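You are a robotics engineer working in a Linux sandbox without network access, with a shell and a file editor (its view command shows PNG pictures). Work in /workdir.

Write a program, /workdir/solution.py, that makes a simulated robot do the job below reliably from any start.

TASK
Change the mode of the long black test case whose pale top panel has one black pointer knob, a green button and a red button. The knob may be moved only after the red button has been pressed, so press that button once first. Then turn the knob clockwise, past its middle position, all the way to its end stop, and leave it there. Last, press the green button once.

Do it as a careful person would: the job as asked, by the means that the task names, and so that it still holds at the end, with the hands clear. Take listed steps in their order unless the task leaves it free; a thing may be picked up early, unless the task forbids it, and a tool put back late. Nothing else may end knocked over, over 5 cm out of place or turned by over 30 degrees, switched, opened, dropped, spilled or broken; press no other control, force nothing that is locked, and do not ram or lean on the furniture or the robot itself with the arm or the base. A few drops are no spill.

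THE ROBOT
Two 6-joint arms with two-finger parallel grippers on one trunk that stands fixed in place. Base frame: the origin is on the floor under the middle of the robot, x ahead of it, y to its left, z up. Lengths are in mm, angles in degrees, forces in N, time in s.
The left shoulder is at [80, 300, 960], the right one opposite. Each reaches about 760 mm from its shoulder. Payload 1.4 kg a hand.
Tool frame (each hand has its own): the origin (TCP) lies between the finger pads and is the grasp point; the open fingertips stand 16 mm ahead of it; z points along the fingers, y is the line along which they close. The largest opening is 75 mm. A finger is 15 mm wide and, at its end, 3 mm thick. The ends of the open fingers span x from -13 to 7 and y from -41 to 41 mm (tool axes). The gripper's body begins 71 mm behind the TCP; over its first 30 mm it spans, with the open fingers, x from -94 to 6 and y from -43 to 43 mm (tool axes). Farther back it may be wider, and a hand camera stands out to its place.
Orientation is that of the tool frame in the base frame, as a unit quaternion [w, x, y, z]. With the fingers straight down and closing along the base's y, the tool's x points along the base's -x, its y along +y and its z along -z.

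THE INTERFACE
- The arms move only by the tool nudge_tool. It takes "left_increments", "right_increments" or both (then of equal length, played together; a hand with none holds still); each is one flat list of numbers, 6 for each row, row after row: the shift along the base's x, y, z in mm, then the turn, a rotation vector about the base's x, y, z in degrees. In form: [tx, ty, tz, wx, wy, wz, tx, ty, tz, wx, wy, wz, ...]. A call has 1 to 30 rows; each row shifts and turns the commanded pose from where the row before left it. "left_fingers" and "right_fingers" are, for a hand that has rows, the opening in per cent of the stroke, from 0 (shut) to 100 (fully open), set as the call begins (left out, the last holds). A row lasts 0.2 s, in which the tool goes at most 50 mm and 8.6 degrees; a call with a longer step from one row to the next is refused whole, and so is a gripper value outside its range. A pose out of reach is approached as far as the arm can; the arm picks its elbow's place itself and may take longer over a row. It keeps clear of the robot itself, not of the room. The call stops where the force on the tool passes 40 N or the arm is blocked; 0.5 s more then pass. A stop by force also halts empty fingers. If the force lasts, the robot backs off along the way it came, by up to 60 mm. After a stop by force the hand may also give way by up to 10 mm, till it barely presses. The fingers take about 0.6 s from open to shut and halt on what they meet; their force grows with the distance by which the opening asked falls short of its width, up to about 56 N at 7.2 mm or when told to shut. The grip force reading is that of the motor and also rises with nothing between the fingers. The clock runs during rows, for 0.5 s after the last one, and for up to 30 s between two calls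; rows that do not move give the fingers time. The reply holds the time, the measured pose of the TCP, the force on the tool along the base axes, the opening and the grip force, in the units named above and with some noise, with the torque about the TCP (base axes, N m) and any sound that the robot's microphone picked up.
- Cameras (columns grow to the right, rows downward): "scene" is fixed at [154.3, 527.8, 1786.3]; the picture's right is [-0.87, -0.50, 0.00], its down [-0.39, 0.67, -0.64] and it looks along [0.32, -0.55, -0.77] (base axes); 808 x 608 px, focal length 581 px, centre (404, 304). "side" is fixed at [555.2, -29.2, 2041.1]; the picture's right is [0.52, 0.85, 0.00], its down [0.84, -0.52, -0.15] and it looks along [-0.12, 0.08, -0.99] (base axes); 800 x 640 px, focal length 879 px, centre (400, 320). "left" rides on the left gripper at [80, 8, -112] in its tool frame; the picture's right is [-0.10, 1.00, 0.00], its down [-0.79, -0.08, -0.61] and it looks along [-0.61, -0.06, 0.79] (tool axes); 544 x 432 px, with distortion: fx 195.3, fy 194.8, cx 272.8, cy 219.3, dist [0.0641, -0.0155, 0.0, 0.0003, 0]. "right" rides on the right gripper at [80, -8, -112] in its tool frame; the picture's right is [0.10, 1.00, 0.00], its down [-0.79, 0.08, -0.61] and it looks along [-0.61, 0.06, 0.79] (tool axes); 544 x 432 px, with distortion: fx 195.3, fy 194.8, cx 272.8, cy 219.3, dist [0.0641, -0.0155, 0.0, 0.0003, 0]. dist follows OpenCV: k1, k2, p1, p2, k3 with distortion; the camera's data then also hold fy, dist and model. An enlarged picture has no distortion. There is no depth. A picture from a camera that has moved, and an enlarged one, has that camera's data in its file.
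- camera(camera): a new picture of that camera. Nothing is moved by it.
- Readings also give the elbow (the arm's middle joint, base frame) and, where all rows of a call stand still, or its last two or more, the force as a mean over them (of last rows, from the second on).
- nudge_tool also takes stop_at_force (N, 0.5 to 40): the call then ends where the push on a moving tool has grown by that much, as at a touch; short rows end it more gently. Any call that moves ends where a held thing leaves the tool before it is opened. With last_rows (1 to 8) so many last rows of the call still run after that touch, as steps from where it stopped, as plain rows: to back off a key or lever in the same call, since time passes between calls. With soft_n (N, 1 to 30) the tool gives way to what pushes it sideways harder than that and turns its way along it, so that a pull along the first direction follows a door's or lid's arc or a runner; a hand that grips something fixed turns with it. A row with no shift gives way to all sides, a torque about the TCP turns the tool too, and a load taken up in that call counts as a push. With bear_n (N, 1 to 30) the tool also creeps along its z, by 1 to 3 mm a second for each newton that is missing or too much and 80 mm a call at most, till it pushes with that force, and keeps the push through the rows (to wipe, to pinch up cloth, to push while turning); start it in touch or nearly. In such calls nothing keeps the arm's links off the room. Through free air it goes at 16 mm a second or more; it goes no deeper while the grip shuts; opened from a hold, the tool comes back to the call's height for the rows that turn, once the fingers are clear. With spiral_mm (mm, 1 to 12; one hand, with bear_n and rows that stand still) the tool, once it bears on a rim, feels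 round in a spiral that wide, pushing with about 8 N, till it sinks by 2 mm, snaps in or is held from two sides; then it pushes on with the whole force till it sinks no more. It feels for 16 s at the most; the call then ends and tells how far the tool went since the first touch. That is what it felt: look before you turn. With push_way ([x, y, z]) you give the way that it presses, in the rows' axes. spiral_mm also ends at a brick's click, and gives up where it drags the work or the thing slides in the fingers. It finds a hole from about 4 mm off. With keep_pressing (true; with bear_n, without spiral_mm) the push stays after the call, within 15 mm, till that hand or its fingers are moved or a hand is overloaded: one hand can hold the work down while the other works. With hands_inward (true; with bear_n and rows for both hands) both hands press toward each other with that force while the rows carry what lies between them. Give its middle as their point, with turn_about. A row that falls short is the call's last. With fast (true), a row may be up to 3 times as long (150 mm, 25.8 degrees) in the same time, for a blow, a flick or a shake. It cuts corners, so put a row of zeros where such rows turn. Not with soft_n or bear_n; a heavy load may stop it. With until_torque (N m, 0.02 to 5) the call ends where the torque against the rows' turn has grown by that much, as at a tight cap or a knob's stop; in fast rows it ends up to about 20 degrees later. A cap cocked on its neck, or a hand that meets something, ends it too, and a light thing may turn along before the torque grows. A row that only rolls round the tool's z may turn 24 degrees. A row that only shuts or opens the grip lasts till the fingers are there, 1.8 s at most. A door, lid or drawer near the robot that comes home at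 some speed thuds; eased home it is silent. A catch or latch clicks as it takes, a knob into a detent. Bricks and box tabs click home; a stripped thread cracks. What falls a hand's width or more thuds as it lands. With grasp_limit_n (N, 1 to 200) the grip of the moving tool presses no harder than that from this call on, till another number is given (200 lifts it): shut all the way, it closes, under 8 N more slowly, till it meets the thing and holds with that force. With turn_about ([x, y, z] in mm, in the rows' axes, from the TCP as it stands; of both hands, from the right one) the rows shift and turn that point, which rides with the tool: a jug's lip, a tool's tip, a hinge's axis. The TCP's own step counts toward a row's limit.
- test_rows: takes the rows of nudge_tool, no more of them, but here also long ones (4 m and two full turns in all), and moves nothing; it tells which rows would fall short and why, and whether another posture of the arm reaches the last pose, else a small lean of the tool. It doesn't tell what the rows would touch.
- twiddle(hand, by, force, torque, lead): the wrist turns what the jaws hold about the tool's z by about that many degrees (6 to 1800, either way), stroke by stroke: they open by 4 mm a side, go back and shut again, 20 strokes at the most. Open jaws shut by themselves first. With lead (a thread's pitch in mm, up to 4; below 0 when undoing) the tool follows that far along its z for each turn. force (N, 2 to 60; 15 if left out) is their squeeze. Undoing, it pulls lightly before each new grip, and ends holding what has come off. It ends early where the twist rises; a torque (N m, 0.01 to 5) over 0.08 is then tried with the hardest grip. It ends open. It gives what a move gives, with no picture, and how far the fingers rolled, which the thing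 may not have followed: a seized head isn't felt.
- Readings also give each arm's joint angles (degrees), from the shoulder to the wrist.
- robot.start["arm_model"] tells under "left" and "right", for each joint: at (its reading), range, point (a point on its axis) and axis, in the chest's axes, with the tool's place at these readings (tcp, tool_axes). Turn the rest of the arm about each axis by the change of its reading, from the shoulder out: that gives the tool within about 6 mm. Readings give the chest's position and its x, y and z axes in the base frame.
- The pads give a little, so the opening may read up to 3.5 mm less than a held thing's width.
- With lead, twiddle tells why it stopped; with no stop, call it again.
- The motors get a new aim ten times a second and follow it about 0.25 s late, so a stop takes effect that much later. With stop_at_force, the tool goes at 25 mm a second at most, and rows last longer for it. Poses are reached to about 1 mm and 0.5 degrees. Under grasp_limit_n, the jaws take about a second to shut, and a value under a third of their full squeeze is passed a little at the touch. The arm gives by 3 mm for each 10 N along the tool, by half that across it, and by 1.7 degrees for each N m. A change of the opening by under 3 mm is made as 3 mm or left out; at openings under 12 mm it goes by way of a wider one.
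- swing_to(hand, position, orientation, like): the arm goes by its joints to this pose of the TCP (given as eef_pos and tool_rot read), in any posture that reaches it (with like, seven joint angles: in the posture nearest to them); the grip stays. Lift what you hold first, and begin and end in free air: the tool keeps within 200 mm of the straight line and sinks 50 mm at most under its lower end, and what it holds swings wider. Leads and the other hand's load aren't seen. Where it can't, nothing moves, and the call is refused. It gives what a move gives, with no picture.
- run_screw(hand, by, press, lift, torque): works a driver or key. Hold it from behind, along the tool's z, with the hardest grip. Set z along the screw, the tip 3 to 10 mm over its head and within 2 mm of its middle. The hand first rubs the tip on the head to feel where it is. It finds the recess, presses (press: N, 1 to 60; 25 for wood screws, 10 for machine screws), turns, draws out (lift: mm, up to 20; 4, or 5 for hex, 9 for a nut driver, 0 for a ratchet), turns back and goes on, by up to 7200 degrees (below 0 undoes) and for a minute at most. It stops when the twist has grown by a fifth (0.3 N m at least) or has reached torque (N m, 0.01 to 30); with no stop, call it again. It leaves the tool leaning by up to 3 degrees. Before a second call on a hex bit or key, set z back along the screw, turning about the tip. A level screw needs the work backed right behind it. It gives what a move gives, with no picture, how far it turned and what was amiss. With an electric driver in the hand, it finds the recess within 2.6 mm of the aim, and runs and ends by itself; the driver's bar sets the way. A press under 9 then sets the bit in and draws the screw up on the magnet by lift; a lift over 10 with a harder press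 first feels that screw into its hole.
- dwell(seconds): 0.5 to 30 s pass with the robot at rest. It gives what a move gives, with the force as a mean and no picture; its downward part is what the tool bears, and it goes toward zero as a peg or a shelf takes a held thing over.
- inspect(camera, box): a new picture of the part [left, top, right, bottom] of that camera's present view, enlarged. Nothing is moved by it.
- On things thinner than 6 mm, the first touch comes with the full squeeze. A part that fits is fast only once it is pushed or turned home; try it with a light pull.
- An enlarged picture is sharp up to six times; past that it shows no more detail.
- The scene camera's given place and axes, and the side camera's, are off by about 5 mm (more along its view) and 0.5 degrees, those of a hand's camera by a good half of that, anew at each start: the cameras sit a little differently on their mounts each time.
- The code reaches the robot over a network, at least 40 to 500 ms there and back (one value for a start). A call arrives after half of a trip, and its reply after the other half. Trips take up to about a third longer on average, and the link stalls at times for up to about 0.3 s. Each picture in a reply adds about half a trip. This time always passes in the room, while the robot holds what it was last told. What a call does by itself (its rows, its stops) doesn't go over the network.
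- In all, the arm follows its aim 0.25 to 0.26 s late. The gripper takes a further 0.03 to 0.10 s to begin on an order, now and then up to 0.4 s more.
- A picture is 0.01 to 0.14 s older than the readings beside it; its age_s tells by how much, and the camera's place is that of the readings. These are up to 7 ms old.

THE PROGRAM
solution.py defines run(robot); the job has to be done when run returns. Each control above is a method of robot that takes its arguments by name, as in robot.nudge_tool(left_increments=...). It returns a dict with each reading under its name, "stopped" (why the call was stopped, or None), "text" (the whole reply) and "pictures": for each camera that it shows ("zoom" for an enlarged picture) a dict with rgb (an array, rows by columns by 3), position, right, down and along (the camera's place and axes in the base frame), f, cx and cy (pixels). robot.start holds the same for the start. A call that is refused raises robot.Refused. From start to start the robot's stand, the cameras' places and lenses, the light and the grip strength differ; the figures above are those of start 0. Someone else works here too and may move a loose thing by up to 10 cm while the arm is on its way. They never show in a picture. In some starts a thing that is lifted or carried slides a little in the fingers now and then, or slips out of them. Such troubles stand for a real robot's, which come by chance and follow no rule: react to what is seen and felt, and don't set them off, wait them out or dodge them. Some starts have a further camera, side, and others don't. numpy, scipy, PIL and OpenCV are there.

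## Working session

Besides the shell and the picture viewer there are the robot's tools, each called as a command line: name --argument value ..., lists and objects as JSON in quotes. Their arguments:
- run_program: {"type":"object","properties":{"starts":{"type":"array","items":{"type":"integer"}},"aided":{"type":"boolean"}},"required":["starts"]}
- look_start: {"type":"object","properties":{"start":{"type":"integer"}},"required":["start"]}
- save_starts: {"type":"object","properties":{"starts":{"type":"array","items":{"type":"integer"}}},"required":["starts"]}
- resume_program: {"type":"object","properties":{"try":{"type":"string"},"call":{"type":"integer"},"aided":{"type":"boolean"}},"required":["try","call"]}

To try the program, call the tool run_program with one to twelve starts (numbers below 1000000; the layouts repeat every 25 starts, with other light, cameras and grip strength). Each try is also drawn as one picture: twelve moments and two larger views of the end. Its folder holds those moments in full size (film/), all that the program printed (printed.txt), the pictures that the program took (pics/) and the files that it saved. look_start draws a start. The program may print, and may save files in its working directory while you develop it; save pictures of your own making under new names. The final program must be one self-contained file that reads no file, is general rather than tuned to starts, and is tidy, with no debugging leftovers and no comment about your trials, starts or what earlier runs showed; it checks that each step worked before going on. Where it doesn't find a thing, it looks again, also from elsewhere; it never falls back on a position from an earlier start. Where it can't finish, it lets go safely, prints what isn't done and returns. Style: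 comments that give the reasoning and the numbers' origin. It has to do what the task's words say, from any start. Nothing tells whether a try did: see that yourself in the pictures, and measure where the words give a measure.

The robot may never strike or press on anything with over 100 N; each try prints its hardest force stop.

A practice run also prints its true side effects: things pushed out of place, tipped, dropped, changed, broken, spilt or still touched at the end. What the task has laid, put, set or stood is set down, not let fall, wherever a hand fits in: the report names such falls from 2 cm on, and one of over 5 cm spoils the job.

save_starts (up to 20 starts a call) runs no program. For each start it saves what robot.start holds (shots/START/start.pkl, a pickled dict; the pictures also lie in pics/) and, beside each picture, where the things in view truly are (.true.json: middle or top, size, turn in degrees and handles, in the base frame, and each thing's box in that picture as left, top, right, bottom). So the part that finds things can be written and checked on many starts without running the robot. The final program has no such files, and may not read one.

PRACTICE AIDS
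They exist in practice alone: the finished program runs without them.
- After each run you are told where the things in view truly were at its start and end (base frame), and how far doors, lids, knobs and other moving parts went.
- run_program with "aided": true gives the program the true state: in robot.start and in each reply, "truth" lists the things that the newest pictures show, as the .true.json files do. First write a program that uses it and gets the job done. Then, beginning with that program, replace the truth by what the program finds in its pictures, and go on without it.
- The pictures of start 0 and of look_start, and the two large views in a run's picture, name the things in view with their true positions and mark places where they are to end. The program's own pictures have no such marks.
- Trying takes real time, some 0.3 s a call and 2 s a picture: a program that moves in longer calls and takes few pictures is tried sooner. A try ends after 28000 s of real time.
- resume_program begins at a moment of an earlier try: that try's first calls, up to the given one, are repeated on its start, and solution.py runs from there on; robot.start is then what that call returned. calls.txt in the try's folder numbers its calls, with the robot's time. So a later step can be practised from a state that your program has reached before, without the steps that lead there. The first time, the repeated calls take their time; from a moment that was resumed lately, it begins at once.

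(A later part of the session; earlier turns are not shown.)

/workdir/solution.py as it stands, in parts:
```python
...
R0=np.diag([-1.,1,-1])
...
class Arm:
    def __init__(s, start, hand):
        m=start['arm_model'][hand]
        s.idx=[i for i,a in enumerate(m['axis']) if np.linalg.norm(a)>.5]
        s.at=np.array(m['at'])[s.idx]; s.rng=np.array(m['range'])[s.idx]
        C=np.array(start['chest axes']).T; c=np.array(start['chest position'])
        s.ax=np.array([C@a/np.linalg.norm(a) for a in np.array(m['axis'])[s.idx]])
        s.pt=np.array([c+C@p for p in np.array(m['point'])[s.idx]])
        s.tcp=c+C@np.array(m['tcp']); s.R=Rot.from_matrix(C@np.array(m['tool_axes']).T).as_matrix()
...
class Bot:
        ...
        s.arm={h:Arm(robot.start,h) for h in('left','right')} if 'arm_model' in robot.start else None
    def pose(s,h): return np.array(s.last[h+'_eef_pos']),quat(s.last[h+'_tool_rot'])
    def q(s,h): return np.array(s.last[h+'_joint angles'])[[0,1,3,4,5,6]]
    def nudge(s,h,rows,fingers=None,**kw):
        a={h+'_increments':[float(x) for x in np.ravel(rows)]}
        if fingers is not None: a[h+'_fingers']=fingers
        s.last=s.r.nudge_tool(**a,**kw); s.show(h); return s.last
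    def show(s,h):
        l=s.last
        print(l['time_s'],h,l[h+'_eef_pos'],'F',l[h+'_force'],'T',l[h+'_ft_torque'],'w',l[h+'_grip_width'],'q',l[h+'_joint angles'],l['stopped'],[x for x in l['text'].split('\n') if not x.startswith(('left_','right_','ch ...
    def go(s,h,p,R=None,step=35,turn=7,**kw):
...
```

```bash
cd /workdir && cat > core.py <<'E'
import pickle
import cv2
import numpy as np
from scipy import ndimage
from scipy.optimize import least_squares
from scipy.spatial import ConvexHull
from scipy.spatial.transform import Rotation

LOG=open('log.txt','a')
def log(*a): print(*a,file=LOG,flush=True)
UP=np.array([0,0,1.])
TIP=np.array([7.,0,16])
def turn(axis,deg): return Rotation.from_euler(axis,deg,degrees=True).as_matrix()
def ori(az,tilt,roll=0): return turn('z',az)@turn('y',-tilt)@np.diag([-1.,1,-1])@turn('z',roll)
def rotvec(R): return np.degrees(Rotation.from_matrix(R).as_rotvec())
def level(az): return np.array([np.cos(np.radians(az)),np.sin(np.radians(az)),0])
def project(pic,P):
    d=np.asarray(P,float)-pic['position']; z=d@pic['along']; x=d@pic['right']/z; y=d@pic['down']/z
    if 'dist' in pic:
        k1,k2=pic['dist'][:2]; r2=x*x+y*y; g=1+k1*r2+k2*r2**2; x,y=x*g,y*g
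    return np.stack([pic['cx']+pic['f']*x,pic['cy']+pic.get('fy',pic['f'])*y],-1)
def ray(pic,uv):
    r=pic['along']+pic['right']*(uv[0]-pic['cx'])/pic['f']+pic['down']*(uv[1]-pic['cy'])/pic['f']; return r/np.linalg.norm(r)
def disk(r): return cv2.getStructuringElement(cv2.MORPH_ELLIPSE,(2*r+1,2*r+1))
def ring(r,z,n=40): a=np.linspace(0,2*np.pi,n,endpoint=False); return np.c_[r*np.cos(a),r*np.sin(a),np.full(n,z)]
def sdist(pic,parts,pts):
    d=[]
    for p in parts:
        e=ConvexHull(project(pic,p)).equations; d.append((pts@e[:,:2].T+e[:,2]).max(1))
    return np.min(d,0)+.5
def outline(m): return max(cv2.findContours(m.astype(np.uint8),cv2.RETR_EXTERNAL,cv2.CHAIN_APPROX_NONE)[0],key=len)[:,0]+.5
def grey(pic): return cv2.GaussianBlur(pic['rgb'].astype(np.float32).mean(2),(0,0),.8)
def dark(pic):
    g=grey(pic); return ndimage.binary_opening(g<.5*np.percentile(g,70),iterations=2)
def colour(pic,c):
    f=cv2.GaussianBlur(pic['rgb'].astype(np.float32),(0,0),.8)
    return (f[...,0]-f[...,1:].max(2) if c=='red' else f[...,1]-f[...,::2].max(2))
def knob_parts(x):
    L,W,H,c,h0=15.2,5.4,23.4,2.2,5
    bar=np.array([(sx*l,sy*w,z) for sx in(-1,1) for sy in(-1,1) for l,w,z in[(L-c,W-c,h0),(L,W-c,h0+c),(L-c,W,h0+c),(L,W-c,H-c),(L-c,W,H-c),(L-c,W-c,H)]])
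    T=Rotation.from_rotvec(np.radians([x[4],x[5],0])).as_matrix()
    return [np.r_[ring(15,0),ring(15,5.1)]@T.T+x[:3],bar@(T@turn('z',x[3])).T+x[:3]]
def fit_knob(pic,guess,az):
    g=grey(pic); mm=pic['f']/np.linalg.norm(guess-pic['position'])
    m=ndimage.binary_opening(g<.3*np.percentile(g,70),disk(int(1.5*mm))); lab,k=ndimage.label(m); c=project(pic,guess+12*UP)
    i=min([i for i in range(1,k+1) if (lab==i).sum()>300*mm*mm],key=lambda i:np.linalg.norm(np.array(ndimage.center_of_mass(lab==i))[::-1]-c))
    m=(lab==i).astype(np.uint8)
    pale=np.median(g[cv2.dilate(m,disk(int(4*mm)))>cv2.dilate(m,disk(int(2*mm)))]); low=np.median(g[m>0])
    raw=(g<(pale+low)/2)&(cv2.dilate(m,disk(int(3*mm)))>0)
    m=cv2.morphologyEx(raw.astype(np.uint8),cv2.MORPH_OPEN,disk(1))
    m=cv2.morphologyEx(m,cv2.MORPH_CLOSE,disk(int(1.5*mm))); m=cv2.morphologyEx(m,cv2.MORPH_OPEN,disk(int(1.2*mm)))
    pts=outline(m); h,w=m.shape
    pts=pts[raw[pts[:,1].astype(int),pts[:,0].astype(int)]&(pts.min(1)>2)&(pts[:,0]<w-2)&(pts[:,1]<h-2)][::2]
    x0=pic['position']+ray(pic,pts.mean(0))*np.linalg.norm(guess+12*UP-pic['position'])-12*UP
    best=None
    for a in az:
        f=least_squares(lambda x:np.r_[sdist(pic,knob_parts(x),pts),x[4:]*.5],[*x0,a,0,0],loss='soft_l1')
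        if best is None or f.cost<best.cost: best=f
    return best.x,np.median(np.abs(best.fun))/mm
def fit_button(pic,c,guess):
    v=colour(pic,c); lab,k=ndimage.label(v>.45*np.percentile(v,99.7)); u=project(pic,guess); mm=pic['f']/np.linalg.norm(guess-pic['position'])
    ok=[i for i in range(1,k+1) if (lab==i).sum()>100*mm*mm]
    i=min(ok,key=lambda i:np.linalg.norm(np.array(ndimage.center_of_mass(lab==i))[::-1]-u))
    pts=outline(lab==i); x=pic['position']+ray(pic,pts.mean(0))*np.linalg.norm(guess-pic['position'])
    for it in range(3):
        a,b=project(pic,[x-3*UP,x]); p=pts[(pts-a)@(b-a)>0]
        f=least_squares(lambda x:sdist(pic,[np.r_[ring(9,0),ring(10,-1),ring(10,-10)]+x],p),x,loss='soft_l1'); x=f.x
    return x,np.median(np.abs(f.fun))/mm
def apex(pic,P,R,y):
    m=dark(pic); c=project(pic,P+R@[7,y,16]); mm=pic['f']/147
    lab,n=ndimage.label(m); q=project(pic,P+R@[7,y*1.05,0]); ys,xs=np.nonzero(m)
    k=np.argmin(np.hypot(xs-q[0],ys-q[1])); ys,xs=np.nonzero(lab==lab[ys[k],xs[k]])
    keep=np.abs(xs-c[0])<15*mm; ys,xs=ys[keep],xs[keep]
    t=ys<ys.min()+1.2*mm
    return np.array([xs[t].mean()+.5,ys.min()])
class Hand:
    def __init__(s,robot,side):
        s.robot=robot; s.side=side; s.sign=1 if side=='left' else -1; s.read=robot.start; s.tip=TIP.copy(); s.n=0
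    @property
    def P(s): return np.array(s.read[s.side+'_eef_pos'],float)
    @property
    def R(s): w,x,y,z=s.read[s.side+'_tool_rot']; return Rotation.from_quat([x,y,z,w]).as_matrix()
    @property
    def F(s): return np.array(s.read[s.side+'_force'],float)
    @property
    def at(s): return s.P+s.R@s.tip
    def nudge(s,rows,fingers=None,**kw):
        rows=[np.r_[r,0,0,0][:6] for r in rows]
        if fingers is not None: kw[s.side+'_fingers']=fingers
        s.read=l=s.robot.nudge_tool(**{s.side+'_increments':[float(x) for x in np.ravel(rows)]},**kw); h=s.side
        log('%.1f'%l['time_s'],h,'d',np.sum(rows,0).round(1),'tip',s.at.round(1),'F',l[h+'_force'],'T',l[h+'_ft_torque'],l['stopped'],[x for x in l['text'].split('\n') if not x.startswith(('left_','right_','chest','time','truth'))])
        return l
    def go(s,P,R=None,step=35,extra=[],**kw):
        w=np.zeros(3) if R is None else rotvec(R@s.R.T); d=np.array(P,float)-s.P
        n=int(max(1,np.ceil(np.linalg.norm(d)/step),np.ceil(np.linalg.norm(w)/7)))
        return s.nudge([np.r_[d,w]/n]*n+extra,**kw)
    def put(s,X,R=None,**kw):
        r=s.go(X-(s.R if R is None else R)@s.tip,R,**kw); log('     miss',(s.at-X).round(1), '' if R is None else rotvec(s.R@R.T).round(1)); return r
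    def shot(s,name,box=None):
        r=s.robot.camera(camera=s.side) if box is None else s.robot.inspect(camera=s.side,box=[int(b) for b in box])
        pic=r['pictures'][s.side if box is None else 'zoom']; s.truth=r.get('truth')
        s.n+=1; name='%s%02d_%s'%(s.side[0],s.n,name)
        cv2.imwrite(name+'.png',pic['rgb'][:,:,::-1])
        pickle.dump(dict(pic=pic,P=s.P,R=s.R,tip=s.tip,truth=s.truth),open(name+'.pkl','wb'))
        return pic
    def zoom(s,name,X,half):
        c=s.robot.start['pictures'][s.side]; R0=s.R0; 
        pic=dict(c,position=s.P+s.R@R0.T@(np.array(c['position'])-s.P0),**{k:s.R@R0.T@np.array(c[k]) for k in('right','down','along')})
        u=project(pic,X); w=half*pic['f']/((X-pic['position'])@pic['along']); w=max(w,45)
        return s.shot(name,[u[0]-w,u[1]-.8*w,u[0]+w,u[1]+.8*w])
    def calibrate(s):
        w=s.read[s.side+'_grip_width']; pic=s.shot('open',[192,160,352,240]); P,R=s.P,s.R
        a,b=[R.T@ray(pic,apex(pic,P,R,y)) for y in(-w/2-1,w/2+1)]; o=R.T@(pic['position']-P)
        a/=np.hypot(a[0],a[2]); b/=np.hypot(b[0],b[2]); mid=o+(w+2)/np.linalg.norm(a-b)*(a+b)/2
        s.nudge([[0]*6]*4,fingers=0); pic=s.shot('shut',[227,169,317,241]); P,R=s.P,s.R
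        r=R.T@ray(pic,apex(pic,P,R,0)); o=R.T@(pic['position']-P); s.tip=o+r*((mid-o)@r); log('tip',mid.round(1),s.tip.round(1))
    def rise(s):
        s.P0,s.R0=s.P,s.R; P=s.P
        s.go([250,P[1],P[2]+10],ori(0,5)); s.go([250,P[1],1080],ori(0,25)); s.go([300,s.sign*260,1270],ori(-s.sign*20,58))
    def bearing(s,X): return np.degrees(np.arctan2(X[1]-s.sign*300,X[0]-60))
def tr(src,key):
    for t in src or []:
        if key in t['name']: return t
def brief(t): return t and {k:v for k,v in t.items() if k not in('name','box','size','handles','middle','top','pivot','axis','turn')}
E
cat > body.py <<'E'
def run(robot):
    T=robot.start['truth']; red=np.array(tr(T,'stop')['handles'][0]); K=np.array(tr(T,'dial')['pivot'])
    log(tr(T,'stop')); log(tr(T,'dial'))
    h=Hand(robot,'right'); h.rise(); h.calibrate()
    R=ori(h.bearing(red)+10,50,-85)
    h.put(red+[-110,-50,100],R)
    h.put(red+[-25,0,60],R)
    X,e=fit_button(h.zoom('red',red+10*UP,55),'red',red); log('red',X.round(1),e)
    h.put(X+[0,0,25],R)
    X,e=fit_button(h.zoom('red',X,40),'red',X); log('red',X.round(1),e)
    h.put(X+[0,0,15],step=5)
    X,e=fit_button(h.zoom('red',X,40),'red',X); log('red',X.round(1),e)
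    h.put(X+[0,0,8],step=4)
    h.zoom('red',X,40)
    h.nudge([[0,0,0]]*3)
    for f in(4,4,4,4):
        h.nudge([[0,0,-2]]*15,stop_at_force=f)
        h.zoom('red',X,40); log(brief(tr(h.truth,'stop')))
    h.nudge([[0,0,10]]*6)
    h.zoom('red',X,40); log(brief(tr(h.truth,'stop')))
E
cat core.py body.py > solution.py
```

```text
(no output)
```

run_program --starts '[0,1,2,3]' --aided true

```text
start 0: the program ran to its end; ended at 23 s after 26 calls; force stops 0; side effects: none; picture: runs/006_start0/film.png
truly, at the start (base frame, mm): loop injection set stop button middle [580.0, -80.0, 1097.0], slid to -0.0 (shut 0.0, open 3.0); loop injection set mode dial middle [590.0, 120.0, 1101.0], turned to 0.0 degrees (shut 0.0, open 100.0); loop injection set start button middle [580.0, -20.0, 1097.0], slid to -0.0 (shut 0.0, open 3.0); data card stand middle [400.0, -350.0, 944.0], turned -90.0 degrees; mica test capacitor middle [430.0, -650.0, 901.0], turned -90.0 degrees; mica test capacitor middle [500.0, -650.0, 901.0], turned -90.0 degrees; far console wide bay left door middle [369.0, 279.0, 470.0], turned to 0.0 degrees (shut 0.0, open 105.0)
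truly, at the end (base frame, mm): loop injection set stop button middle [580.0, -80.0, 1097.0], slid to -0.0 (shut 0.0, open 3.0); loop injection set mode dial middle [590.0, 120.0, 1101.0], turned to 0.0 degrees (shut 0.0, open 100.0); loop injection set start button middle [580.0, -20.0, 1097.0], slid to -0.0 (shut 0.0, open 3.0); loop injection set middle [670.0, -80.0, 1007.0], turned -90.0 degrees; loop injection set power switch middle [765.0, -360.0, 1104.0], turned to -0.0 degrees (shut 0.0, open 50.0); data card stand middle [400.0, -350.0, 944.0], turned -90.0 degrees; far console wide bay left door middle [369.0, 279.0, 470.0], turned to 0.0 degrees (shut 0.0, open 105.0)
truly, parts that move: loop injection set stop button slides from 0 (shut) to 3 (open) mm: -0 at the start, -0 to 0.2 on the way, -0 at the end; loop injection set mode dial turns from 0 (shut) to 100 (open) degrees: 0 at the start, 0 to 0 on the way, 0 at the end; loop injection set start button slides from 0 (shut) to 3 (open) mm: -0 at the start, -0 to -0 on the way, -0 at the end; far console wide bay left door turns from 0 (shut) to 105 (open) degrees: 0 at the start, 0 to 0 on the way, 0 at the end; loop injection set power switch turns from 0 (shut) to 50 (open) degrees: -0 at the start, -0 to -0 on the way, -0 at the end

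start 1: the program ran to its end; ended at 24 s after 26 calls; force stops 0; side effects: none; picture: runs/006_start1/film.png
truly, at the start (base frame, mm): loop injection set stop button middle [530.0, -30.0, 1097.0], slid to -0.0 (shut 0.0, open 3.0); loop injection set mode dial middle [540.0, 170.0, 1101.0], turned to 0.0 degrees (shut 0.0, open 100.0); loop injection set start button middle [530.0, 30.0, 1097.0], slid to -0.0 (shut 0.0, open 3.0); data card stand middle [350.0, -300.0, 944.0], turned -90.0 degrees; mica test capacitor middle [380.0, -600.0, 901.0], turned -90.0 degrees; mica test capacitor middle [450.0, -600.0, 901.0], turned -90.0 degrees; flight case lid middle [600.0, -550.0, 1110.0], turned -180.0 degrees
truly, at the end (base frame, mm): loop injection set stop button middle [530.0, -30.0, 1097.0], slid to -0.0 (shut 0.0, open 3.0); loop injection set mode dial middle [540.0, 170.0, 1101.0], turned to 0.0 degrees (shut 0.0, open 100.0); loop injection set start button middle [530.0, 30.0, 1097.0], slid to -0.0 (shut 0.0, open 3.0); loop injection set middle [620.0, -30.0, 1007.0], turned -90.0 degrees; loop injection set power switch middle [715.0, -310.0, 1104.0], turned to -0.0 degrees (shut 0.0, open 50.0); data card stand middle [350.0, -300.0, 944.0], turned -90.0 degrees
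truly, parts that move: loop injection set stop button slides from 0 (shut) to 3 (open) mm: -0 at the start, -0 to -0 on the way, -0 at the end; loop injection set mode dial turns from 0 (shut) to 100 (open) degrees: 0 at the start, 0 to 0 on the way, 0 at the end; loop injection set start button slides from 0 (shut) to 3 (open) mm: -0 at the start, -0 to -0 on the way, -0 at the end; loop injection set power switch turns from 0 (shut) to 50 (open) degrees: -0 at the start, -0 to -0 on the way, -0 at the end

start 2: the program ran to its end; ended at 36 s after 26 calls; force stops 0; side effects: none; picture: runs/006_start2/film.png
truly, at the start (base frame, mm): loop injection set stop button middle [530.0, -80.0, 1097.0], slid to -0.0 (shut 0.0, open 3.0); loop injection set mode dial middle [540.0, 120.0, 1101.0], turned to 0.0 degrees (shut 0.0, open 100.0); loop injection set start button middle [530.0, -20.0, 1097.0], slid to -0.0 (shut 0.0, open 3.0); data card stand middle [350.0, -350.0, 944.0], turned -90.0 degrees; mica test capacitor middle [380.0, -650.0, 901.0], turned -90.0 degrees; flight case lid middle [600.0, -600.0, 1110.0], turned -180.0 degrees
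truly, at the end (base frame, mm): loop injection set stop button middle [530.0, -80.0, 1097.0], slid to -0.0 (shut 0.0, open 3.0); loop injection set mode dial middle [540.0, 120.0, 1101.0], turned to 0.0 degrees (shut 0.0, open 100.0); loop injection set start button middle [530.0, -20.0, 1097.0], slid to -0.0 (shut 0.0, open 3.0); loop injection set middle [620.0, -80.0, 1007.0], turned -90.0 degrees; data card stand middle [350.0, -350.0, 944.0], turned -90.0 degrees
truly, parts that move: loop injection set stop button slides from 0 (shut) to 3 (open) mm: -0 at the start, -0 to -0 on the way, -0 at the end; loop injection set mode dial turns from 0 (shut) to 100 (open) degrees: 0 at the start, 0 to 0 on the way, 0 at the end; loop injection set start button slides from 0 (shut) to 3 (open) mm: -0 at the start, -0 to -0 on the way, -0 at the end

start 3: the program ran to its end; ended at 26 s after 26 calls; force stops 0; side effects: none; picture: runs/006_start3/film.png
truly, at the start (base frame, mm): loop injection set stop button middle [580.0, -80.0, 1097.0], slid to -0.0 (shut 0.0, open 3.0); loop injection set mode dial middle [590.0, 120.0, 1101.0], turned to 0.0 degrees (shut 0.0, open 100.0); loop injection set start button middle [580.0, -20.0, 1097.0], slid to -0.0 (shut 0.0, open 3.0); data card stand middle [400.0, -350.0, 944.0], turned -90.0 degrees; mica test capacitor middle [430.0, -650.0, 901.0], turned -90.0 degrees; mica test capacitor middle [500.0, -650.0, 901.0], turned -90.0 degrees; far console wide bay left door middle [369.0, 279.0, 470.0], turned to 0.0 degrees (shut 0.0, open 105.0)
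truly, at the end (base frame, mm): loop injection set stop button middle [580.0, -80.0, 1097.0], slid to -0.0 (shut 0.0, open 3.0); loop injection set mode dial middle [590.0, 120.0, 1101.0], turned to 0.0 degrees (shut 0.0, open 100.0); loop injection set start button middle [580.0, -20.0, 1097.0], slid to -0.0 (shut 0.0, open 3.0); loop injection set middle [670.0, -80.0, 1007.0], turned -90.0 degrees; loop injection set power switch middle [765.0, -360.0, 1104.0], turned to -0.0 degrees (shut 0.0, open 50.0); data card stand middle [400.0, -350.0, 944.0], turned -90.0 degrees; far console wide bay left door middle [369.0, 279.0, 470.0], turned to 0.0 degrees (shut 0.0, open 105.0)
truly, parts that move: loop injection set stop button slides from 0 (shut) to 3 (open) mm: -0 at the start, -0 to -0 on the way, -0 at the end; loop injection set mode dial turns from 0 (shut) to 100 (open) degrees: 0 at the start, 0 to 0 on the way, 0 at the end; loop injection set start button slides from 0 (shut) to 3 (open) mm: -0 at the start, -0 to -0 on the way, -0 at the end; far console wide bay left door turns from 0 (shut) to 105 (open) degrees: 0 at the start, 0 to 0 on the way, 0 at the end; loop injection set power switch turns from 0 (shut) to 50 (open) degrees: -0 at the start, -0 to -0 on the way, -0 at the end
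```

```bash
cd /workdir && head -2 runs/006_start0/log.txt; for s in 0 1 2 3; do echo == $s; tail -n +6 runs/006_start$s/log.txt | cut -c1-260; done
```

```text
{'name': 'loop injection set stop button', 'centre': [580.0, -80.0, 1097.0], 'handles': [[580.0, -80.0, 1100.0]], 'moves': 'slides', 'axis': [0.0, 0.0, -1.0], 'now': -0.0, 'shut_open': [0.0, 3.0]}
{'name': 'loop injection set mode dial', 'centre': [590.0, 120.0, 1101.0], 'handles': [[590.0, 120.0, 1106.0]], 'moves': 'turns', 'axis': [0.0, 0.0, -1.0], 'pivot': [590.0, 120.0, 1090.0], 'now': 0.0, 'shut_open': [0.0, 100.0]}
== 0
7.4 right d [0 0 0 0 0 0] tip [ 309.3 -257.1 1258.3] F [-1.0, -0.7, -4.2] T [0.0, 0.02, 0.01] None ["right joints allow a turn about the tool's z of: [140.0, -110.0]"]
tip [ 8.7 -0.7 12.1] [ 8.9 -0.7 12.2]
11.0 right d [157.5 133.  -64.7 -66.1 -25.2  60.4] tip [ 468.6 -131.4 1202.2] F [-4.3, -3.0, -8.4] T [0.11, -0.01, 0.02] None ["right joints allow a turn about the tool's z of: [210.0, -20.0]"]
     miss [-1.4 -1.4  2.2] [ 0.4  0.1 -0.1]
12.4 right d [ 86.4  51.4 -42.2  -0.4  -0.1   0.1] tip [ 555.8  -80.8 1160.6] F [-7.2, -3.7, -5.7] T [0.0, 0.08, 0.03] None ["right joints allow a turn about the tool's z of: [30.0, -20.0]"]
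     miss [ 0.8 -0.8  0.6] [ 0.2 -0.1  0.1]
red [ 580.6  -70.7 1118.1] 0.07524573805648334
13.3 right d [ 24.8  10.1 -17.5  -0.2   0.1  -0.1] tip [ 580.2  -69.4 1143.1] F [-9.1, -5.0, -6.6] T [0.05, 0.02, -0.04] None ["right joints allow a turn about the tool's z of: [20.0, -20.0]"]
     miss [-0.4  1.3  0. ] [ 0.1 -0.2 -0. ]
red [ 579.5  -72.  1116.4] 0.08553186305258603
14.6 right d [ -0.7  -2.5 -11.7   0.    0.    0. ] tip [ 582.   -69.2 1125. ] F [6.5, 3.3, 4.9] T [0.0, 0.12, -0.02] None ["right joints allow a turn about the tool's z of: [40.0, -20.0]"]
     miss [ 2.5  2.8 -6.4] 
red [ 578.6  -73.3 1117.6] 0.07214674630870994
15.7 right d [-3.3 -4.1  0.6  0.   0.   0. ] tip [ 577.9  -72.1 1124.5] F [5.4, 4.2, 4.8] T [-0.01, 0.09, -0.06] None ["right joints allow a turn about the tool's z of: [40.0, -20.0]"]
     miss [-0.7  1.2 -1. ] 
17.0 right d [0 0 0 0 0 0] tip [ 577.9  -72.1 1124.4] F [5.0, 3.4, 2.9] T [-0.02, 0.04, -0.06] None ["right joints allow a turn about the tool's z of: [40.0, -20.0]"]
18.0 right d [  0   0 -30   0   0   0] tip [ 578.8  -71.2 1123.9] F [8.7, 5.2, 6.5] T [-0.04, 0.1, -0.03] stopped in row 2 (right hand): the force on the tool changed by as much as was asked; the commanded pose now lies on the row's line, as far along as the t
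{'centre': [580.0, -80.0, 1097.0], 'moves': 'slides', 'now': 0.2, 'shut_open': [0.0, 3.0]}
19.0 right d [  0   0 -30   0   0   0] tip [ 578.7  -71.1 1124.9] F [-3.8, -1.8, -3.2] T [0.03, -0.01, -0.02] stopped in row 2 (right hand): the force on the tool changed by as much as was asked; the commanded pose now lies on the row's line, as far along as t
{'centre': [580.0, -80.0, 1097.0], 'moves': 'slides', 'now': -0.0, 'shut_open': [0.0, 3.0]}
20.1 right d [  0   0 -30   0   0   0] tip [ 577.9  -70.7 1125.9] F [-4.0, -2.4, -3.7] T [0.02, -0.06, 0.03] stopped in row 2 (right hand): the force on the tool changed by as much as was asked; the commanded pose now lies on the row's line, as far along as th
{'centre': [580.0, -80.0, 1097.0], 'moves': 'slides', 'now': -0.0, 'shut_open': [0.0, 3.0]}
21.1 right d [  0   0 -30   0   0   0] tip [ 578.1  -71.4 1126.6] F [0.3, 0.7, 0.7] T [-0.03, -0.02, 0.01] stopped in row 1 (right hand): the force on the tool changed by as much as was asked; the commanded pose now lies on the row's line, as far along as the 
{'centre': [580.0, -80.0, 1097.0], 'moves': 'slides', 'now': -0.0, 'shut_open': [0.0, 3.0]}
22.9 right d [ 0  0 60  0  0  0] tip [ 577.7  -74.2 1182.2] F [-2.4, -1.8, -0.3] T [0.01, -0.09, -0.03] None ["right hand out of reach, approached as far as the arm can: row 6 (row 6: the arm can't take that pose from this posture; short by 9.0 mm and 0.0 degr
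{'centre': [580.0, -80.0, 1097.0], 'moves': 'slides', 'now': -0.0, 'shut_open': [0.0, 3.0]}
== 1
6.9 right d [0 0 0 0 0 0] tip [ 306.9 -256.2 1254.3] F [-0.8, -1.0, -1.6] T [-0.04, 0.01, -0.01] None ["right joints allow a turn about the tool's z of: [140.0, -110.0]"]
tip [ 8.5 -3.7 11.5] [ 8.6 -3.8 11.6]
10.6 right d [108.4 179.5 -63.6 -64.8 -29.6  67.1] tip [ 419.3  -82.4 1199.4] F [-2.8, -2.0, -4.8] T [0.05, 0.09, -0.02] None ["right joints allow a turn about the tool's z of: [210.0, -30.0]"]
     miss [-0.7 -2.4 -0.6] [0.4 0.6 0.1]
12.1 right d [ 85.6  52.5 -39.6  -0.4  -0.6  -0.1] tip [ 502.6  -29.6 1160.8] F [-5.8, -2.2, -4.8] T [-0.04, 0.02, -0.05] None ["right joints allow a turn about the tool's z of: [80.0, -30.0]"]
     miss [-2.4  0.4  0.8] [ 0.  -0.1 -0. ]
red [ 533.8  -25.6 1113.5] 0.08107799830435267
13.3 right d [ 31.3   4.  -22.3  -0.    0.1   0. ] tip [ 533.7  -26.2 1138.1] F [-7.1, -3.8, -5.9] T [-0.05, 0.08, -0.06] None ["right joints allow a turn about the tool's z of: [60.0, -20.0]"]
     miss [-0.2 -0.7 -0.4] [-0.1  0.1 -0. ]
red [ 531.9  -25.8 1113.2] 0.06482088566033045
14.7 right d [-1.8  0.4 -9.9  0.   0.   0. ] tip [ 536.6  -23.4 1125.3] F [4.1, 2.8, 2.7] T [-0.04, 0.06, -0.06] None ["right joints allow a turn about the tool's z of: [210.0, -20.0]"]
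     miss [ 4.7  2.4 -2.8] 
red [ 530.8  -25.2 1113. ] 0.07310413424362869
16.0 right d [-5.8 -1.8 -4.3  0.   0.   0. ] tip [ 532.1  -25.2 1120.2] F [6.3, 4.1, 4.7] T [-0.02, 0.04, -0.04] None ["right joints allow a turn about the tool's z of: [210.0, -20.0]"]
     miss [ 1.3  0.  -0.8] 
17.3 right d [0 0 0 0 0 0] tip [ 532.1  -25.1 1120.1] F [3.4, 3.3, 3.3] T [-0.03, 0.08, 0.0] None ["right joints allow a turn about the tool's z of: [210.0, -20.0]"]
18.4 right d [  0   0 -30   0   0   0] tip [ 532.1  -25.3 1119.5] F [2.7, 1.5, 1.3] T [-0.02, 0.01, 0.0] stopped in row 2 (right hand): the force on the tool changed by as much as was asked; the commanded pose now lies on the row's line, as far along as the to
{'centre': [530.0, -30.0, 1097.0], 'moves': 'slides', 'now': -0.0, 'shut_open': [0.0, 3.0]}
19.6 right d [  0   0 -30   0   0   0] tip [ 532.8  -24.3 1119.6] F [1.8, 1.0, -0.6] T [0.04, 0.0, -0.02] stopped in row 2 (right hand): the force on the tool changed by as much as was asked; the commanded pose now lies on the row's line, as far along as the t
{'centre': [530.0, -30.0, 1097.0], 'moves': 'slides', 'now': -0.0, 'shut_open': [0.0, 3.0]}
20.8 right d [  0   0 -30   0   0   0] tip [ 533.5  -24.3 1119.5] F [0.4, 1.6, 1.8] T [0.0, 0.03, -0.03] stopped in row 2 (right hand): the force on the tool changed by as much as was asked; the commanded pose now lies on the row's line, as far along as the to
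{'centre': [530.0, -30.0, 1097.0], 'moves': 'slides', 'now': -0.0, 'shut_open': [0.0, 3.0]}
21.9 right d [  0   0 -30   0   0   0] tip [ 533.   -24.8 1119.6] F [1.7, 1.0, 1.5] T [0.0, -0.02, -0.01] stopped in row 2 (right hand): the force on the tool changed by as much as was asked; the commanded pose now lies on the row's line, as far along as the t
{'centre': [530.0, -30.0, 1097.0], 'moves': 'slides', 'now': -0.0, 'shut_open': [0.0, 3.0]}
23.9 right d [ 0  0 60  0  0  0] tip [ 529.5  -26.9 1182.7] F [-8.4, -6.9, -9.3] T [0.08, -0.03, 0.06] None ["right joints allow a turn about the tool's z of: [20.0, -20.0]"]
{'centre': [530.0, -30.0, 1097.0], 'moves': 'slides', 'now': -0.0, 'shut_open': [0.0, 3.0]}
== 2
9.1 right d [0 0 0 0 0 0] tip [ 310.  -257.7 1255. ] F [-0.1, -0.4, -4.2] T [0.0, -0.06, 0.03] None ["right joints allow a turn about the tool's z of: [140.0, -110.0]"]
tip [ 9.3 -1.2 11.5] [ 9.2 -1.5 11.5]
13.7 right d [106.5 133.4 -62.5 -65.7 -26.4  62.9] tip [ 417.9 -133.3 1200.6] F [-0.2, -1.3, -0.3] T [0.02, 0.04, -0.01] None ["right joints allow a turn about the tool's z of: [210.0, -30.0]"]
     miss [-2.1 -3.3  0.6] [ 0.3  0.5 -0.2]
15.6 right d [ 87.   53.3 -40.8  -0.3  -0.5   0.2] tip [ 504.9  -79.6 1160.4] F [1.1, 0.1, 1.8] T [0.01, 0.16, -0.04] None ["right joints allow a turn about the tool's z of: [210.0, -30.0]"]
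     miss [-0.1  0.4  0.4] [-0.3 -0.  -0. ]
red [ 533.9  -76.  1105.2] 0.06940113405845877
17.6 right d [ 29.    3.6 -30.1   0.3   0.    0. ] tip [ 533.6  -73.2 1137.8] F [-1.1, -0.1, 1.7] T [-0.03, 0.11, -0.05] None ["right joints allow a turn about the tool's z of: [210.0, -20.0]"]
     miss [-0.3  2.8  7.5] [ 0.  -0.9  0.1]
red [ 534.1  -78.1 1104.5] 0.07221224857577827
20.1 right d [  0.4  -5.  -18.2   0.    0.    0. ] tip [ 539.3  -74.9 1110.8] F [7.7, 5.3, 5.6] T [-0.09, 0.04, -0.03] None ["right joints allow a turn about the tool's z of: [210.0, -20.0]"]
     miss [ 5.2  3.2 -8.7] 
red [ 533.9  -77.  1104.6] 0.07997033209171307
22.1 right d [-5.4 -2.   1.8  0.   0.   0. ] tip [ 535.5  -76.5 1112.6] F [4.4, 2.0, 2.9] T [0.03, -0.04, 0.02] None ["right joints allow a turn about the tool's z of: [210.0, -20.0]"]
     miss [ 1.6  0.5 -0.1] 
24.4 right d [0 0 0 0 0 0] tip [ 535.6  -76.5 1112.6] F [3.2, 3.1, 2.8] T [0.02, -0.06, -0.03] None ["right joints allow a turn about the tool's z of: [210.0, -20.0]"]
25.7 right d [  0   0 -30   0   0   0] tip [ 534.3  -76.6 1111.2] F [-2.0, -1.0, -1.7] T [-0.03, -0.03, -0.02] stopped in row 2 (right hand): the force on the tool changed by as much as was asked; the commanded pose now lies on the row's line, as far along as 
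{'centre': [530.0, -80.0, 1097.0], 'moves': 'slides', 'now': -0.0, 'shut_open': [0.0, 3.0]}
27.8 right d [  0   0 -30   0   0   0] tip [ 534.4  -76.5 1111.1] F [-1.8, -0.4, -0.8] T [-0.01, 0.0, -0.02] stopped in row 2 (right hand): the force on the tool changed by as much as was asked; the commanded pose now lies on the row's line, as far along as th
{'centre': [530.0, -80.0, 1097.0], 'moves': 'slides', 'now': -0.0, 'shut_open': [0.0, 3.0]}
29.8 right d [  0   0 -30   0   0   0] tip [ 534.4  -76.5 1111.2] F [-0.8, 0.1, -0.7] T [0.03, 0.02, 0.0] stopped in row 2 (right hand): the force on the tool changed by as much as was asked; the commanded pose now lies on the row's line, as far along as the t
{'centre': [530.0, -80.0, 1097.0], 'moves': 'slides', 'now': -0.0, 'shut_open': [0.0, 3.0]}
31.9 right d [  0   0 -30   0   0   0] tip [ 534.4  -76.5 1111.2] F [-0.5, 0.2, -0.4] T [0.0, -0.06, -0.01] stopped in row 2 (right hand): the force on the tool changed by as much as was asked; the commanded pose now lies on the row's line, as far along as the
{'centre': [530.0, -80.0, 1097.0], 'moves': 'slides', 'now': -0.0, 'shut_open': [0.0, 3.0]}
34.8 right d [ 0  0 60  0  0  0] tip [ 533.5  -77.6 1173.9] F [-7.5, -3.2, -8.2] T [0.07, -0.1, -0.05] None ["right joints allow a turn about the tool's z of: [50.0, -20.0]"]
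{'centre': [530.0, -80.0, 1097.0], 'moves': 'slides', 'now': -0.0, 'shut_open': [0.0, 3.0]}
== 3
7.1 right d [0 0 0 0 0 0] tip [ 311.2 -258.8 1259.1] F [0.7, -2.4, 0.5] T [0.0, 0.06, 0.05] None ["right joints allow a turn about the tool's z of: [140.0, -110.0]"]
tip [ 3.2  0.5 14.7] [ 3.7  0.7 15. ]
10.8 right d [157.  129.3 -63.1 -65.6 -25.3  60.9] tip [ 466.1 -134.1 1200.6] F [-2.7, -2.8, -2.9] T [0.04, 0.07, 0.02] None ["right joints allow a turn about the tool's z of: [210.0, -20.0]"]
     miss [-3.9 -4.1  0.6] [ 0.6  0.3 -0.5]
12.4 right d [ 88.8  54.1 -40.6  -0.6  -0.3   0.5] tip [ 554.7  -78.2 1160.1] F [1.8, 0.1, 1.6] T [-0.01, 0.12, 0.0] None ["right joints allow a turn about the tool's z of: [30.0, -20.0]"]
     miss [-0.3  1.8  0.1] [-0.1  0.3  0.3]
red [ 578.7  -79.2 1077.7] 0.09793875002205896
13.7 right d [ 23.9  -1.  -57.4   0.1  -0.3  -0.3] tip [ 580.2  -76.8 1098.2] F [4.9, 2.6, 2.9] T [-0.06, 0.12, -0.02] None ["right joints allow a turn about the tool's z of: [210.0, -20.0]"]
     miss [ 1.5  2.4 -4.6] [-0.3  0.2  0.3]
red [ 584.9  -79.5 1077.9] 0.09218763717138222
15.0 right d [ 4.7 -2.6 -5.2  0.   0.   0. ] tip [ 583.9  -79.7 1098.8] F [2.0, 1.2, 2.9] T [0.0, 0.1, -0.08] None ["right joints allow a turn about the tool's z of: [210.0, -20.0]"]
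     miss [-1.  -0.2  5.8] 
red [ 585.2  -78.9 1078.4] 0.09174375316019354
16.7 right d [  1.3   0.7 -12.4   0.    0.    0. ] tip [ 587.6  -77.8 1087.1] F [3.0, 2.1, 3.9] T [-0.01, 0.11, -0.02] None ["right joints allow a turn about the tool's z of: [210.0, -20.0]"]
     miss [2.4 1.1 0.7] 
18.2 right d [0 0 0 0 0 0] tip [ 587.6  -77.8 1087.1] F [3.8, 1.8, 3.2] T [-0.01, 0.09, -0.02] None ["right joints allow a turn about the tool's z of: [210.0, -20.0]"]
19.3 right d [  0   0 -30   0   0   0] tip [ 588.7  -77.  1086.6] F [1.6, 0.4, 0.9] T [-0.02, -0.03, -0.01] stopped in row 2 (right hand): the force on the tool changed by as much as was asked; the commanded pose now lies on the row's line, as far along as the
{'centre': [580.0, -80.0, 1097.0], 'moves': 'slides', 'now': -0.0, 'shut_open': [0.0, 3.0]}
20.6 right d [  0   0 -30   0   0   0] tip [ 588.6  -76.8 1086.5] F [-0.9, -0.4, -2.0] T [0.01, -0.06, 0.0] stopped in row 2 (right hand): the force on the tool changed by as much as was asked; the commanded pose now lies on the row's line, as far along as the
{'centre': [580.0, -80.0, 1097.0], 'moves': 'slides', 'now': -0.0, 'shut_open': [0.0, 3.0]}
22.0 right d [  0   0 -30   0   0   0] tip [ 587.7  -77.5 1088.1] F [4.9, 3.8, 3.3] T [0.01, 0.11, -0.08] stopped in row 3 (right hand): the force on the tool changed by as much as was asked; the commanded pose now lies on the row's line, as far along as the t
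{'centre': [580.0, -80.0, 1097.0], 'moves': 'slides', 'now': -0.0, 'shut_open': [0.0, 3.0]}
23.3 right d [  0   0 -30   0   0   0] tip [ 588.4  -76.9 1086.6] F [1.3, 1.5, 0.2] T [0.01, -0.06, -0.04] stopped in row 2 (right hand): the force on the tool changed by as much as was asked; the commanded pose now lies on the row's line, as far along as the 
{'centre': [580.0, -80.0, 1097.0], 'moves': 'slides', 'now': -0.0, 'shut_open': [0.0, 3.0]}
25.3 right d [ 0  0 60  0  0  0] tip [ 585.1  -79.3 1150.2] F [-7.7, -3.5, -6.1] T [0.02, -0.08, -0.01] None ["right joints allow a turn about the tool's z of: [20.0, -20.0]"]
{'centre': [580.0, -80.0, 1097.0], 'moves': 'slides', 'now': -0.0, 'shut_open': [0.0, 3.0]}
```

```bash
cd /workdir && cat > mont.py <<'E'
import sys,glob,cv2,numpy as np
cols=int(sys.argv[1]); w=int(sys.argv[2]); fs=[f for g in sys.argv[3:] for f in sorted(glob.glob(g))]
ims=[]
for f in fs:
    im=cv2.resize(cv2.imread(f),(w,int(w*.8)),interpolation=cv2.INTER_AREA); cv2.putText(im,f.replace('runs/','').replace('start','s')[:-4],(3,14),0,.45,(0,255,255),1); ims.append(im)
while len(ims)%cols: ims.append(ims[0]*0)
cv2.imwrite('m1.png',np.vstack([np.hstack(ims[i:i+cols]) for i in range(0,len(ims),cols)]))
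E
python mont.py 4 400 'runs/006_start[0-3]/r0[4-7]_*.png'; grep -h stopped runs/006_start0/log.txt | head -1; grep -h 'out of reach' runs/006_start0/log.txt
```

```text
18.0 right d [  0   0 -30   0   0   0] tip [ 578.8  -71.2 1123.9] F [8.7, 5.2, 6.5] T [-0.04, 0.1, -0.03] stopped in row 2 (right hand): the force on the tool changed by as much as was asked; the commanded pose now lies on the row's line, as far along as the tool got ["right joints allow a turn about the tool's z of: [50.0, -20.0]", "stopped in row 2 (right hand): the force on the tool changed by as much as was asked; the commanded pose now lies on the row's line, as far along as the tool got"]
22.9 right d [ 0  0 60  0  0  0] tip [ 577.7  -74.2 1182.2] F [-2.4, -1.8, -0.3] T [0.01, -0.09, -0.03] None ["right hand out of reach, approached as far as the arm can: row 6 (row 6: the arm can't take that pose from this posture; short by 9.0 mm and 0.0 degrees)", "right joints allow a turn about the tool's z of: [0.0, 0.0]"]
```

View /workdir/m1.png

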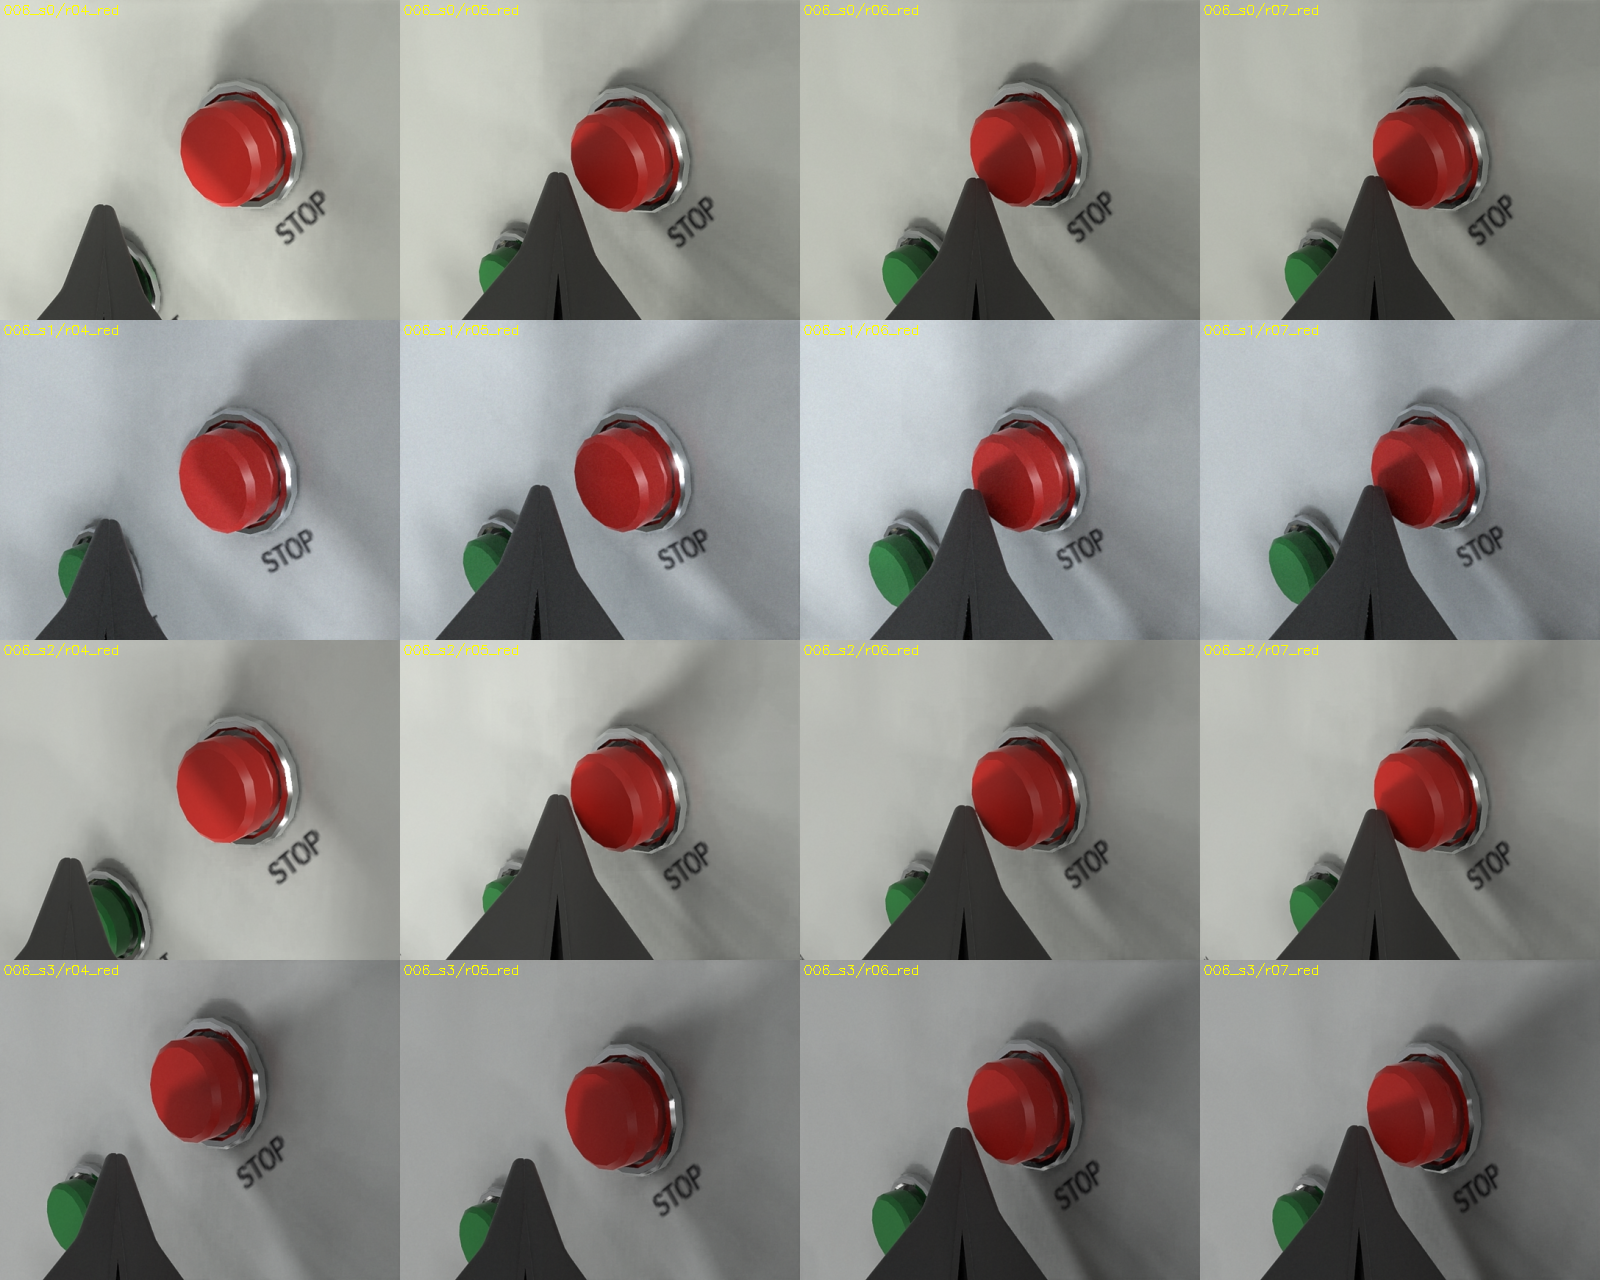

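```bash
cd /workdir && sed -i "s/'time','truth'))/'time','truth','left joints','right joints','stopped in'))/; s/l\['stopped'\],/(l['stopped'] or '')[:20],/" core.py && cat > body.py <<'E'
def run(robot):
    T=robot.start['truth']; red=np.array(tr(T,'stop')['handles'][0]); K=np.array(tr(T,'dial')['pivot'])
    h=Hand(robot,'right'); h.rise(); h.calibrate()
    R=ori(h.bearing(red)+10,50,-85)
    h.put(red+[-110,-50,100],R)
    h.put(red+[-25,0,60],R)
    X,e=fit_button(h.zoom('red',red+10*UP,55),'red',red); log('red',X.round(1),e)
    off=R@[5.5,0,0]+[-3,-2,0]
    h.put(X+off+[0,0,30],R)
    X,e=fit_button(h.zoom('red',X,40),'red',X); log('red',X.round(1),e)
    h.put(X+off+[0,0,18],step=5)
    X,e=fit_button(h.zoom('red',X,40),'red',X); log('red',X.round(1),e)
    h.put(X+off+[0,0,11],step=4)
    for i in range(12):
        h.nudge([[0,0,-1.5]]*2+[[0,0,0]]*2)
        h.zoom('red',X,40); log('   ',(h.at-X).round(1),rotvec(h.R@R.T).round(1),tr(h.truth,'stop')['now'])
    h.nudge([[-5,-3,12]]*6)
E
cat core.py body.py > solution.py
```

```text
(no output)
```

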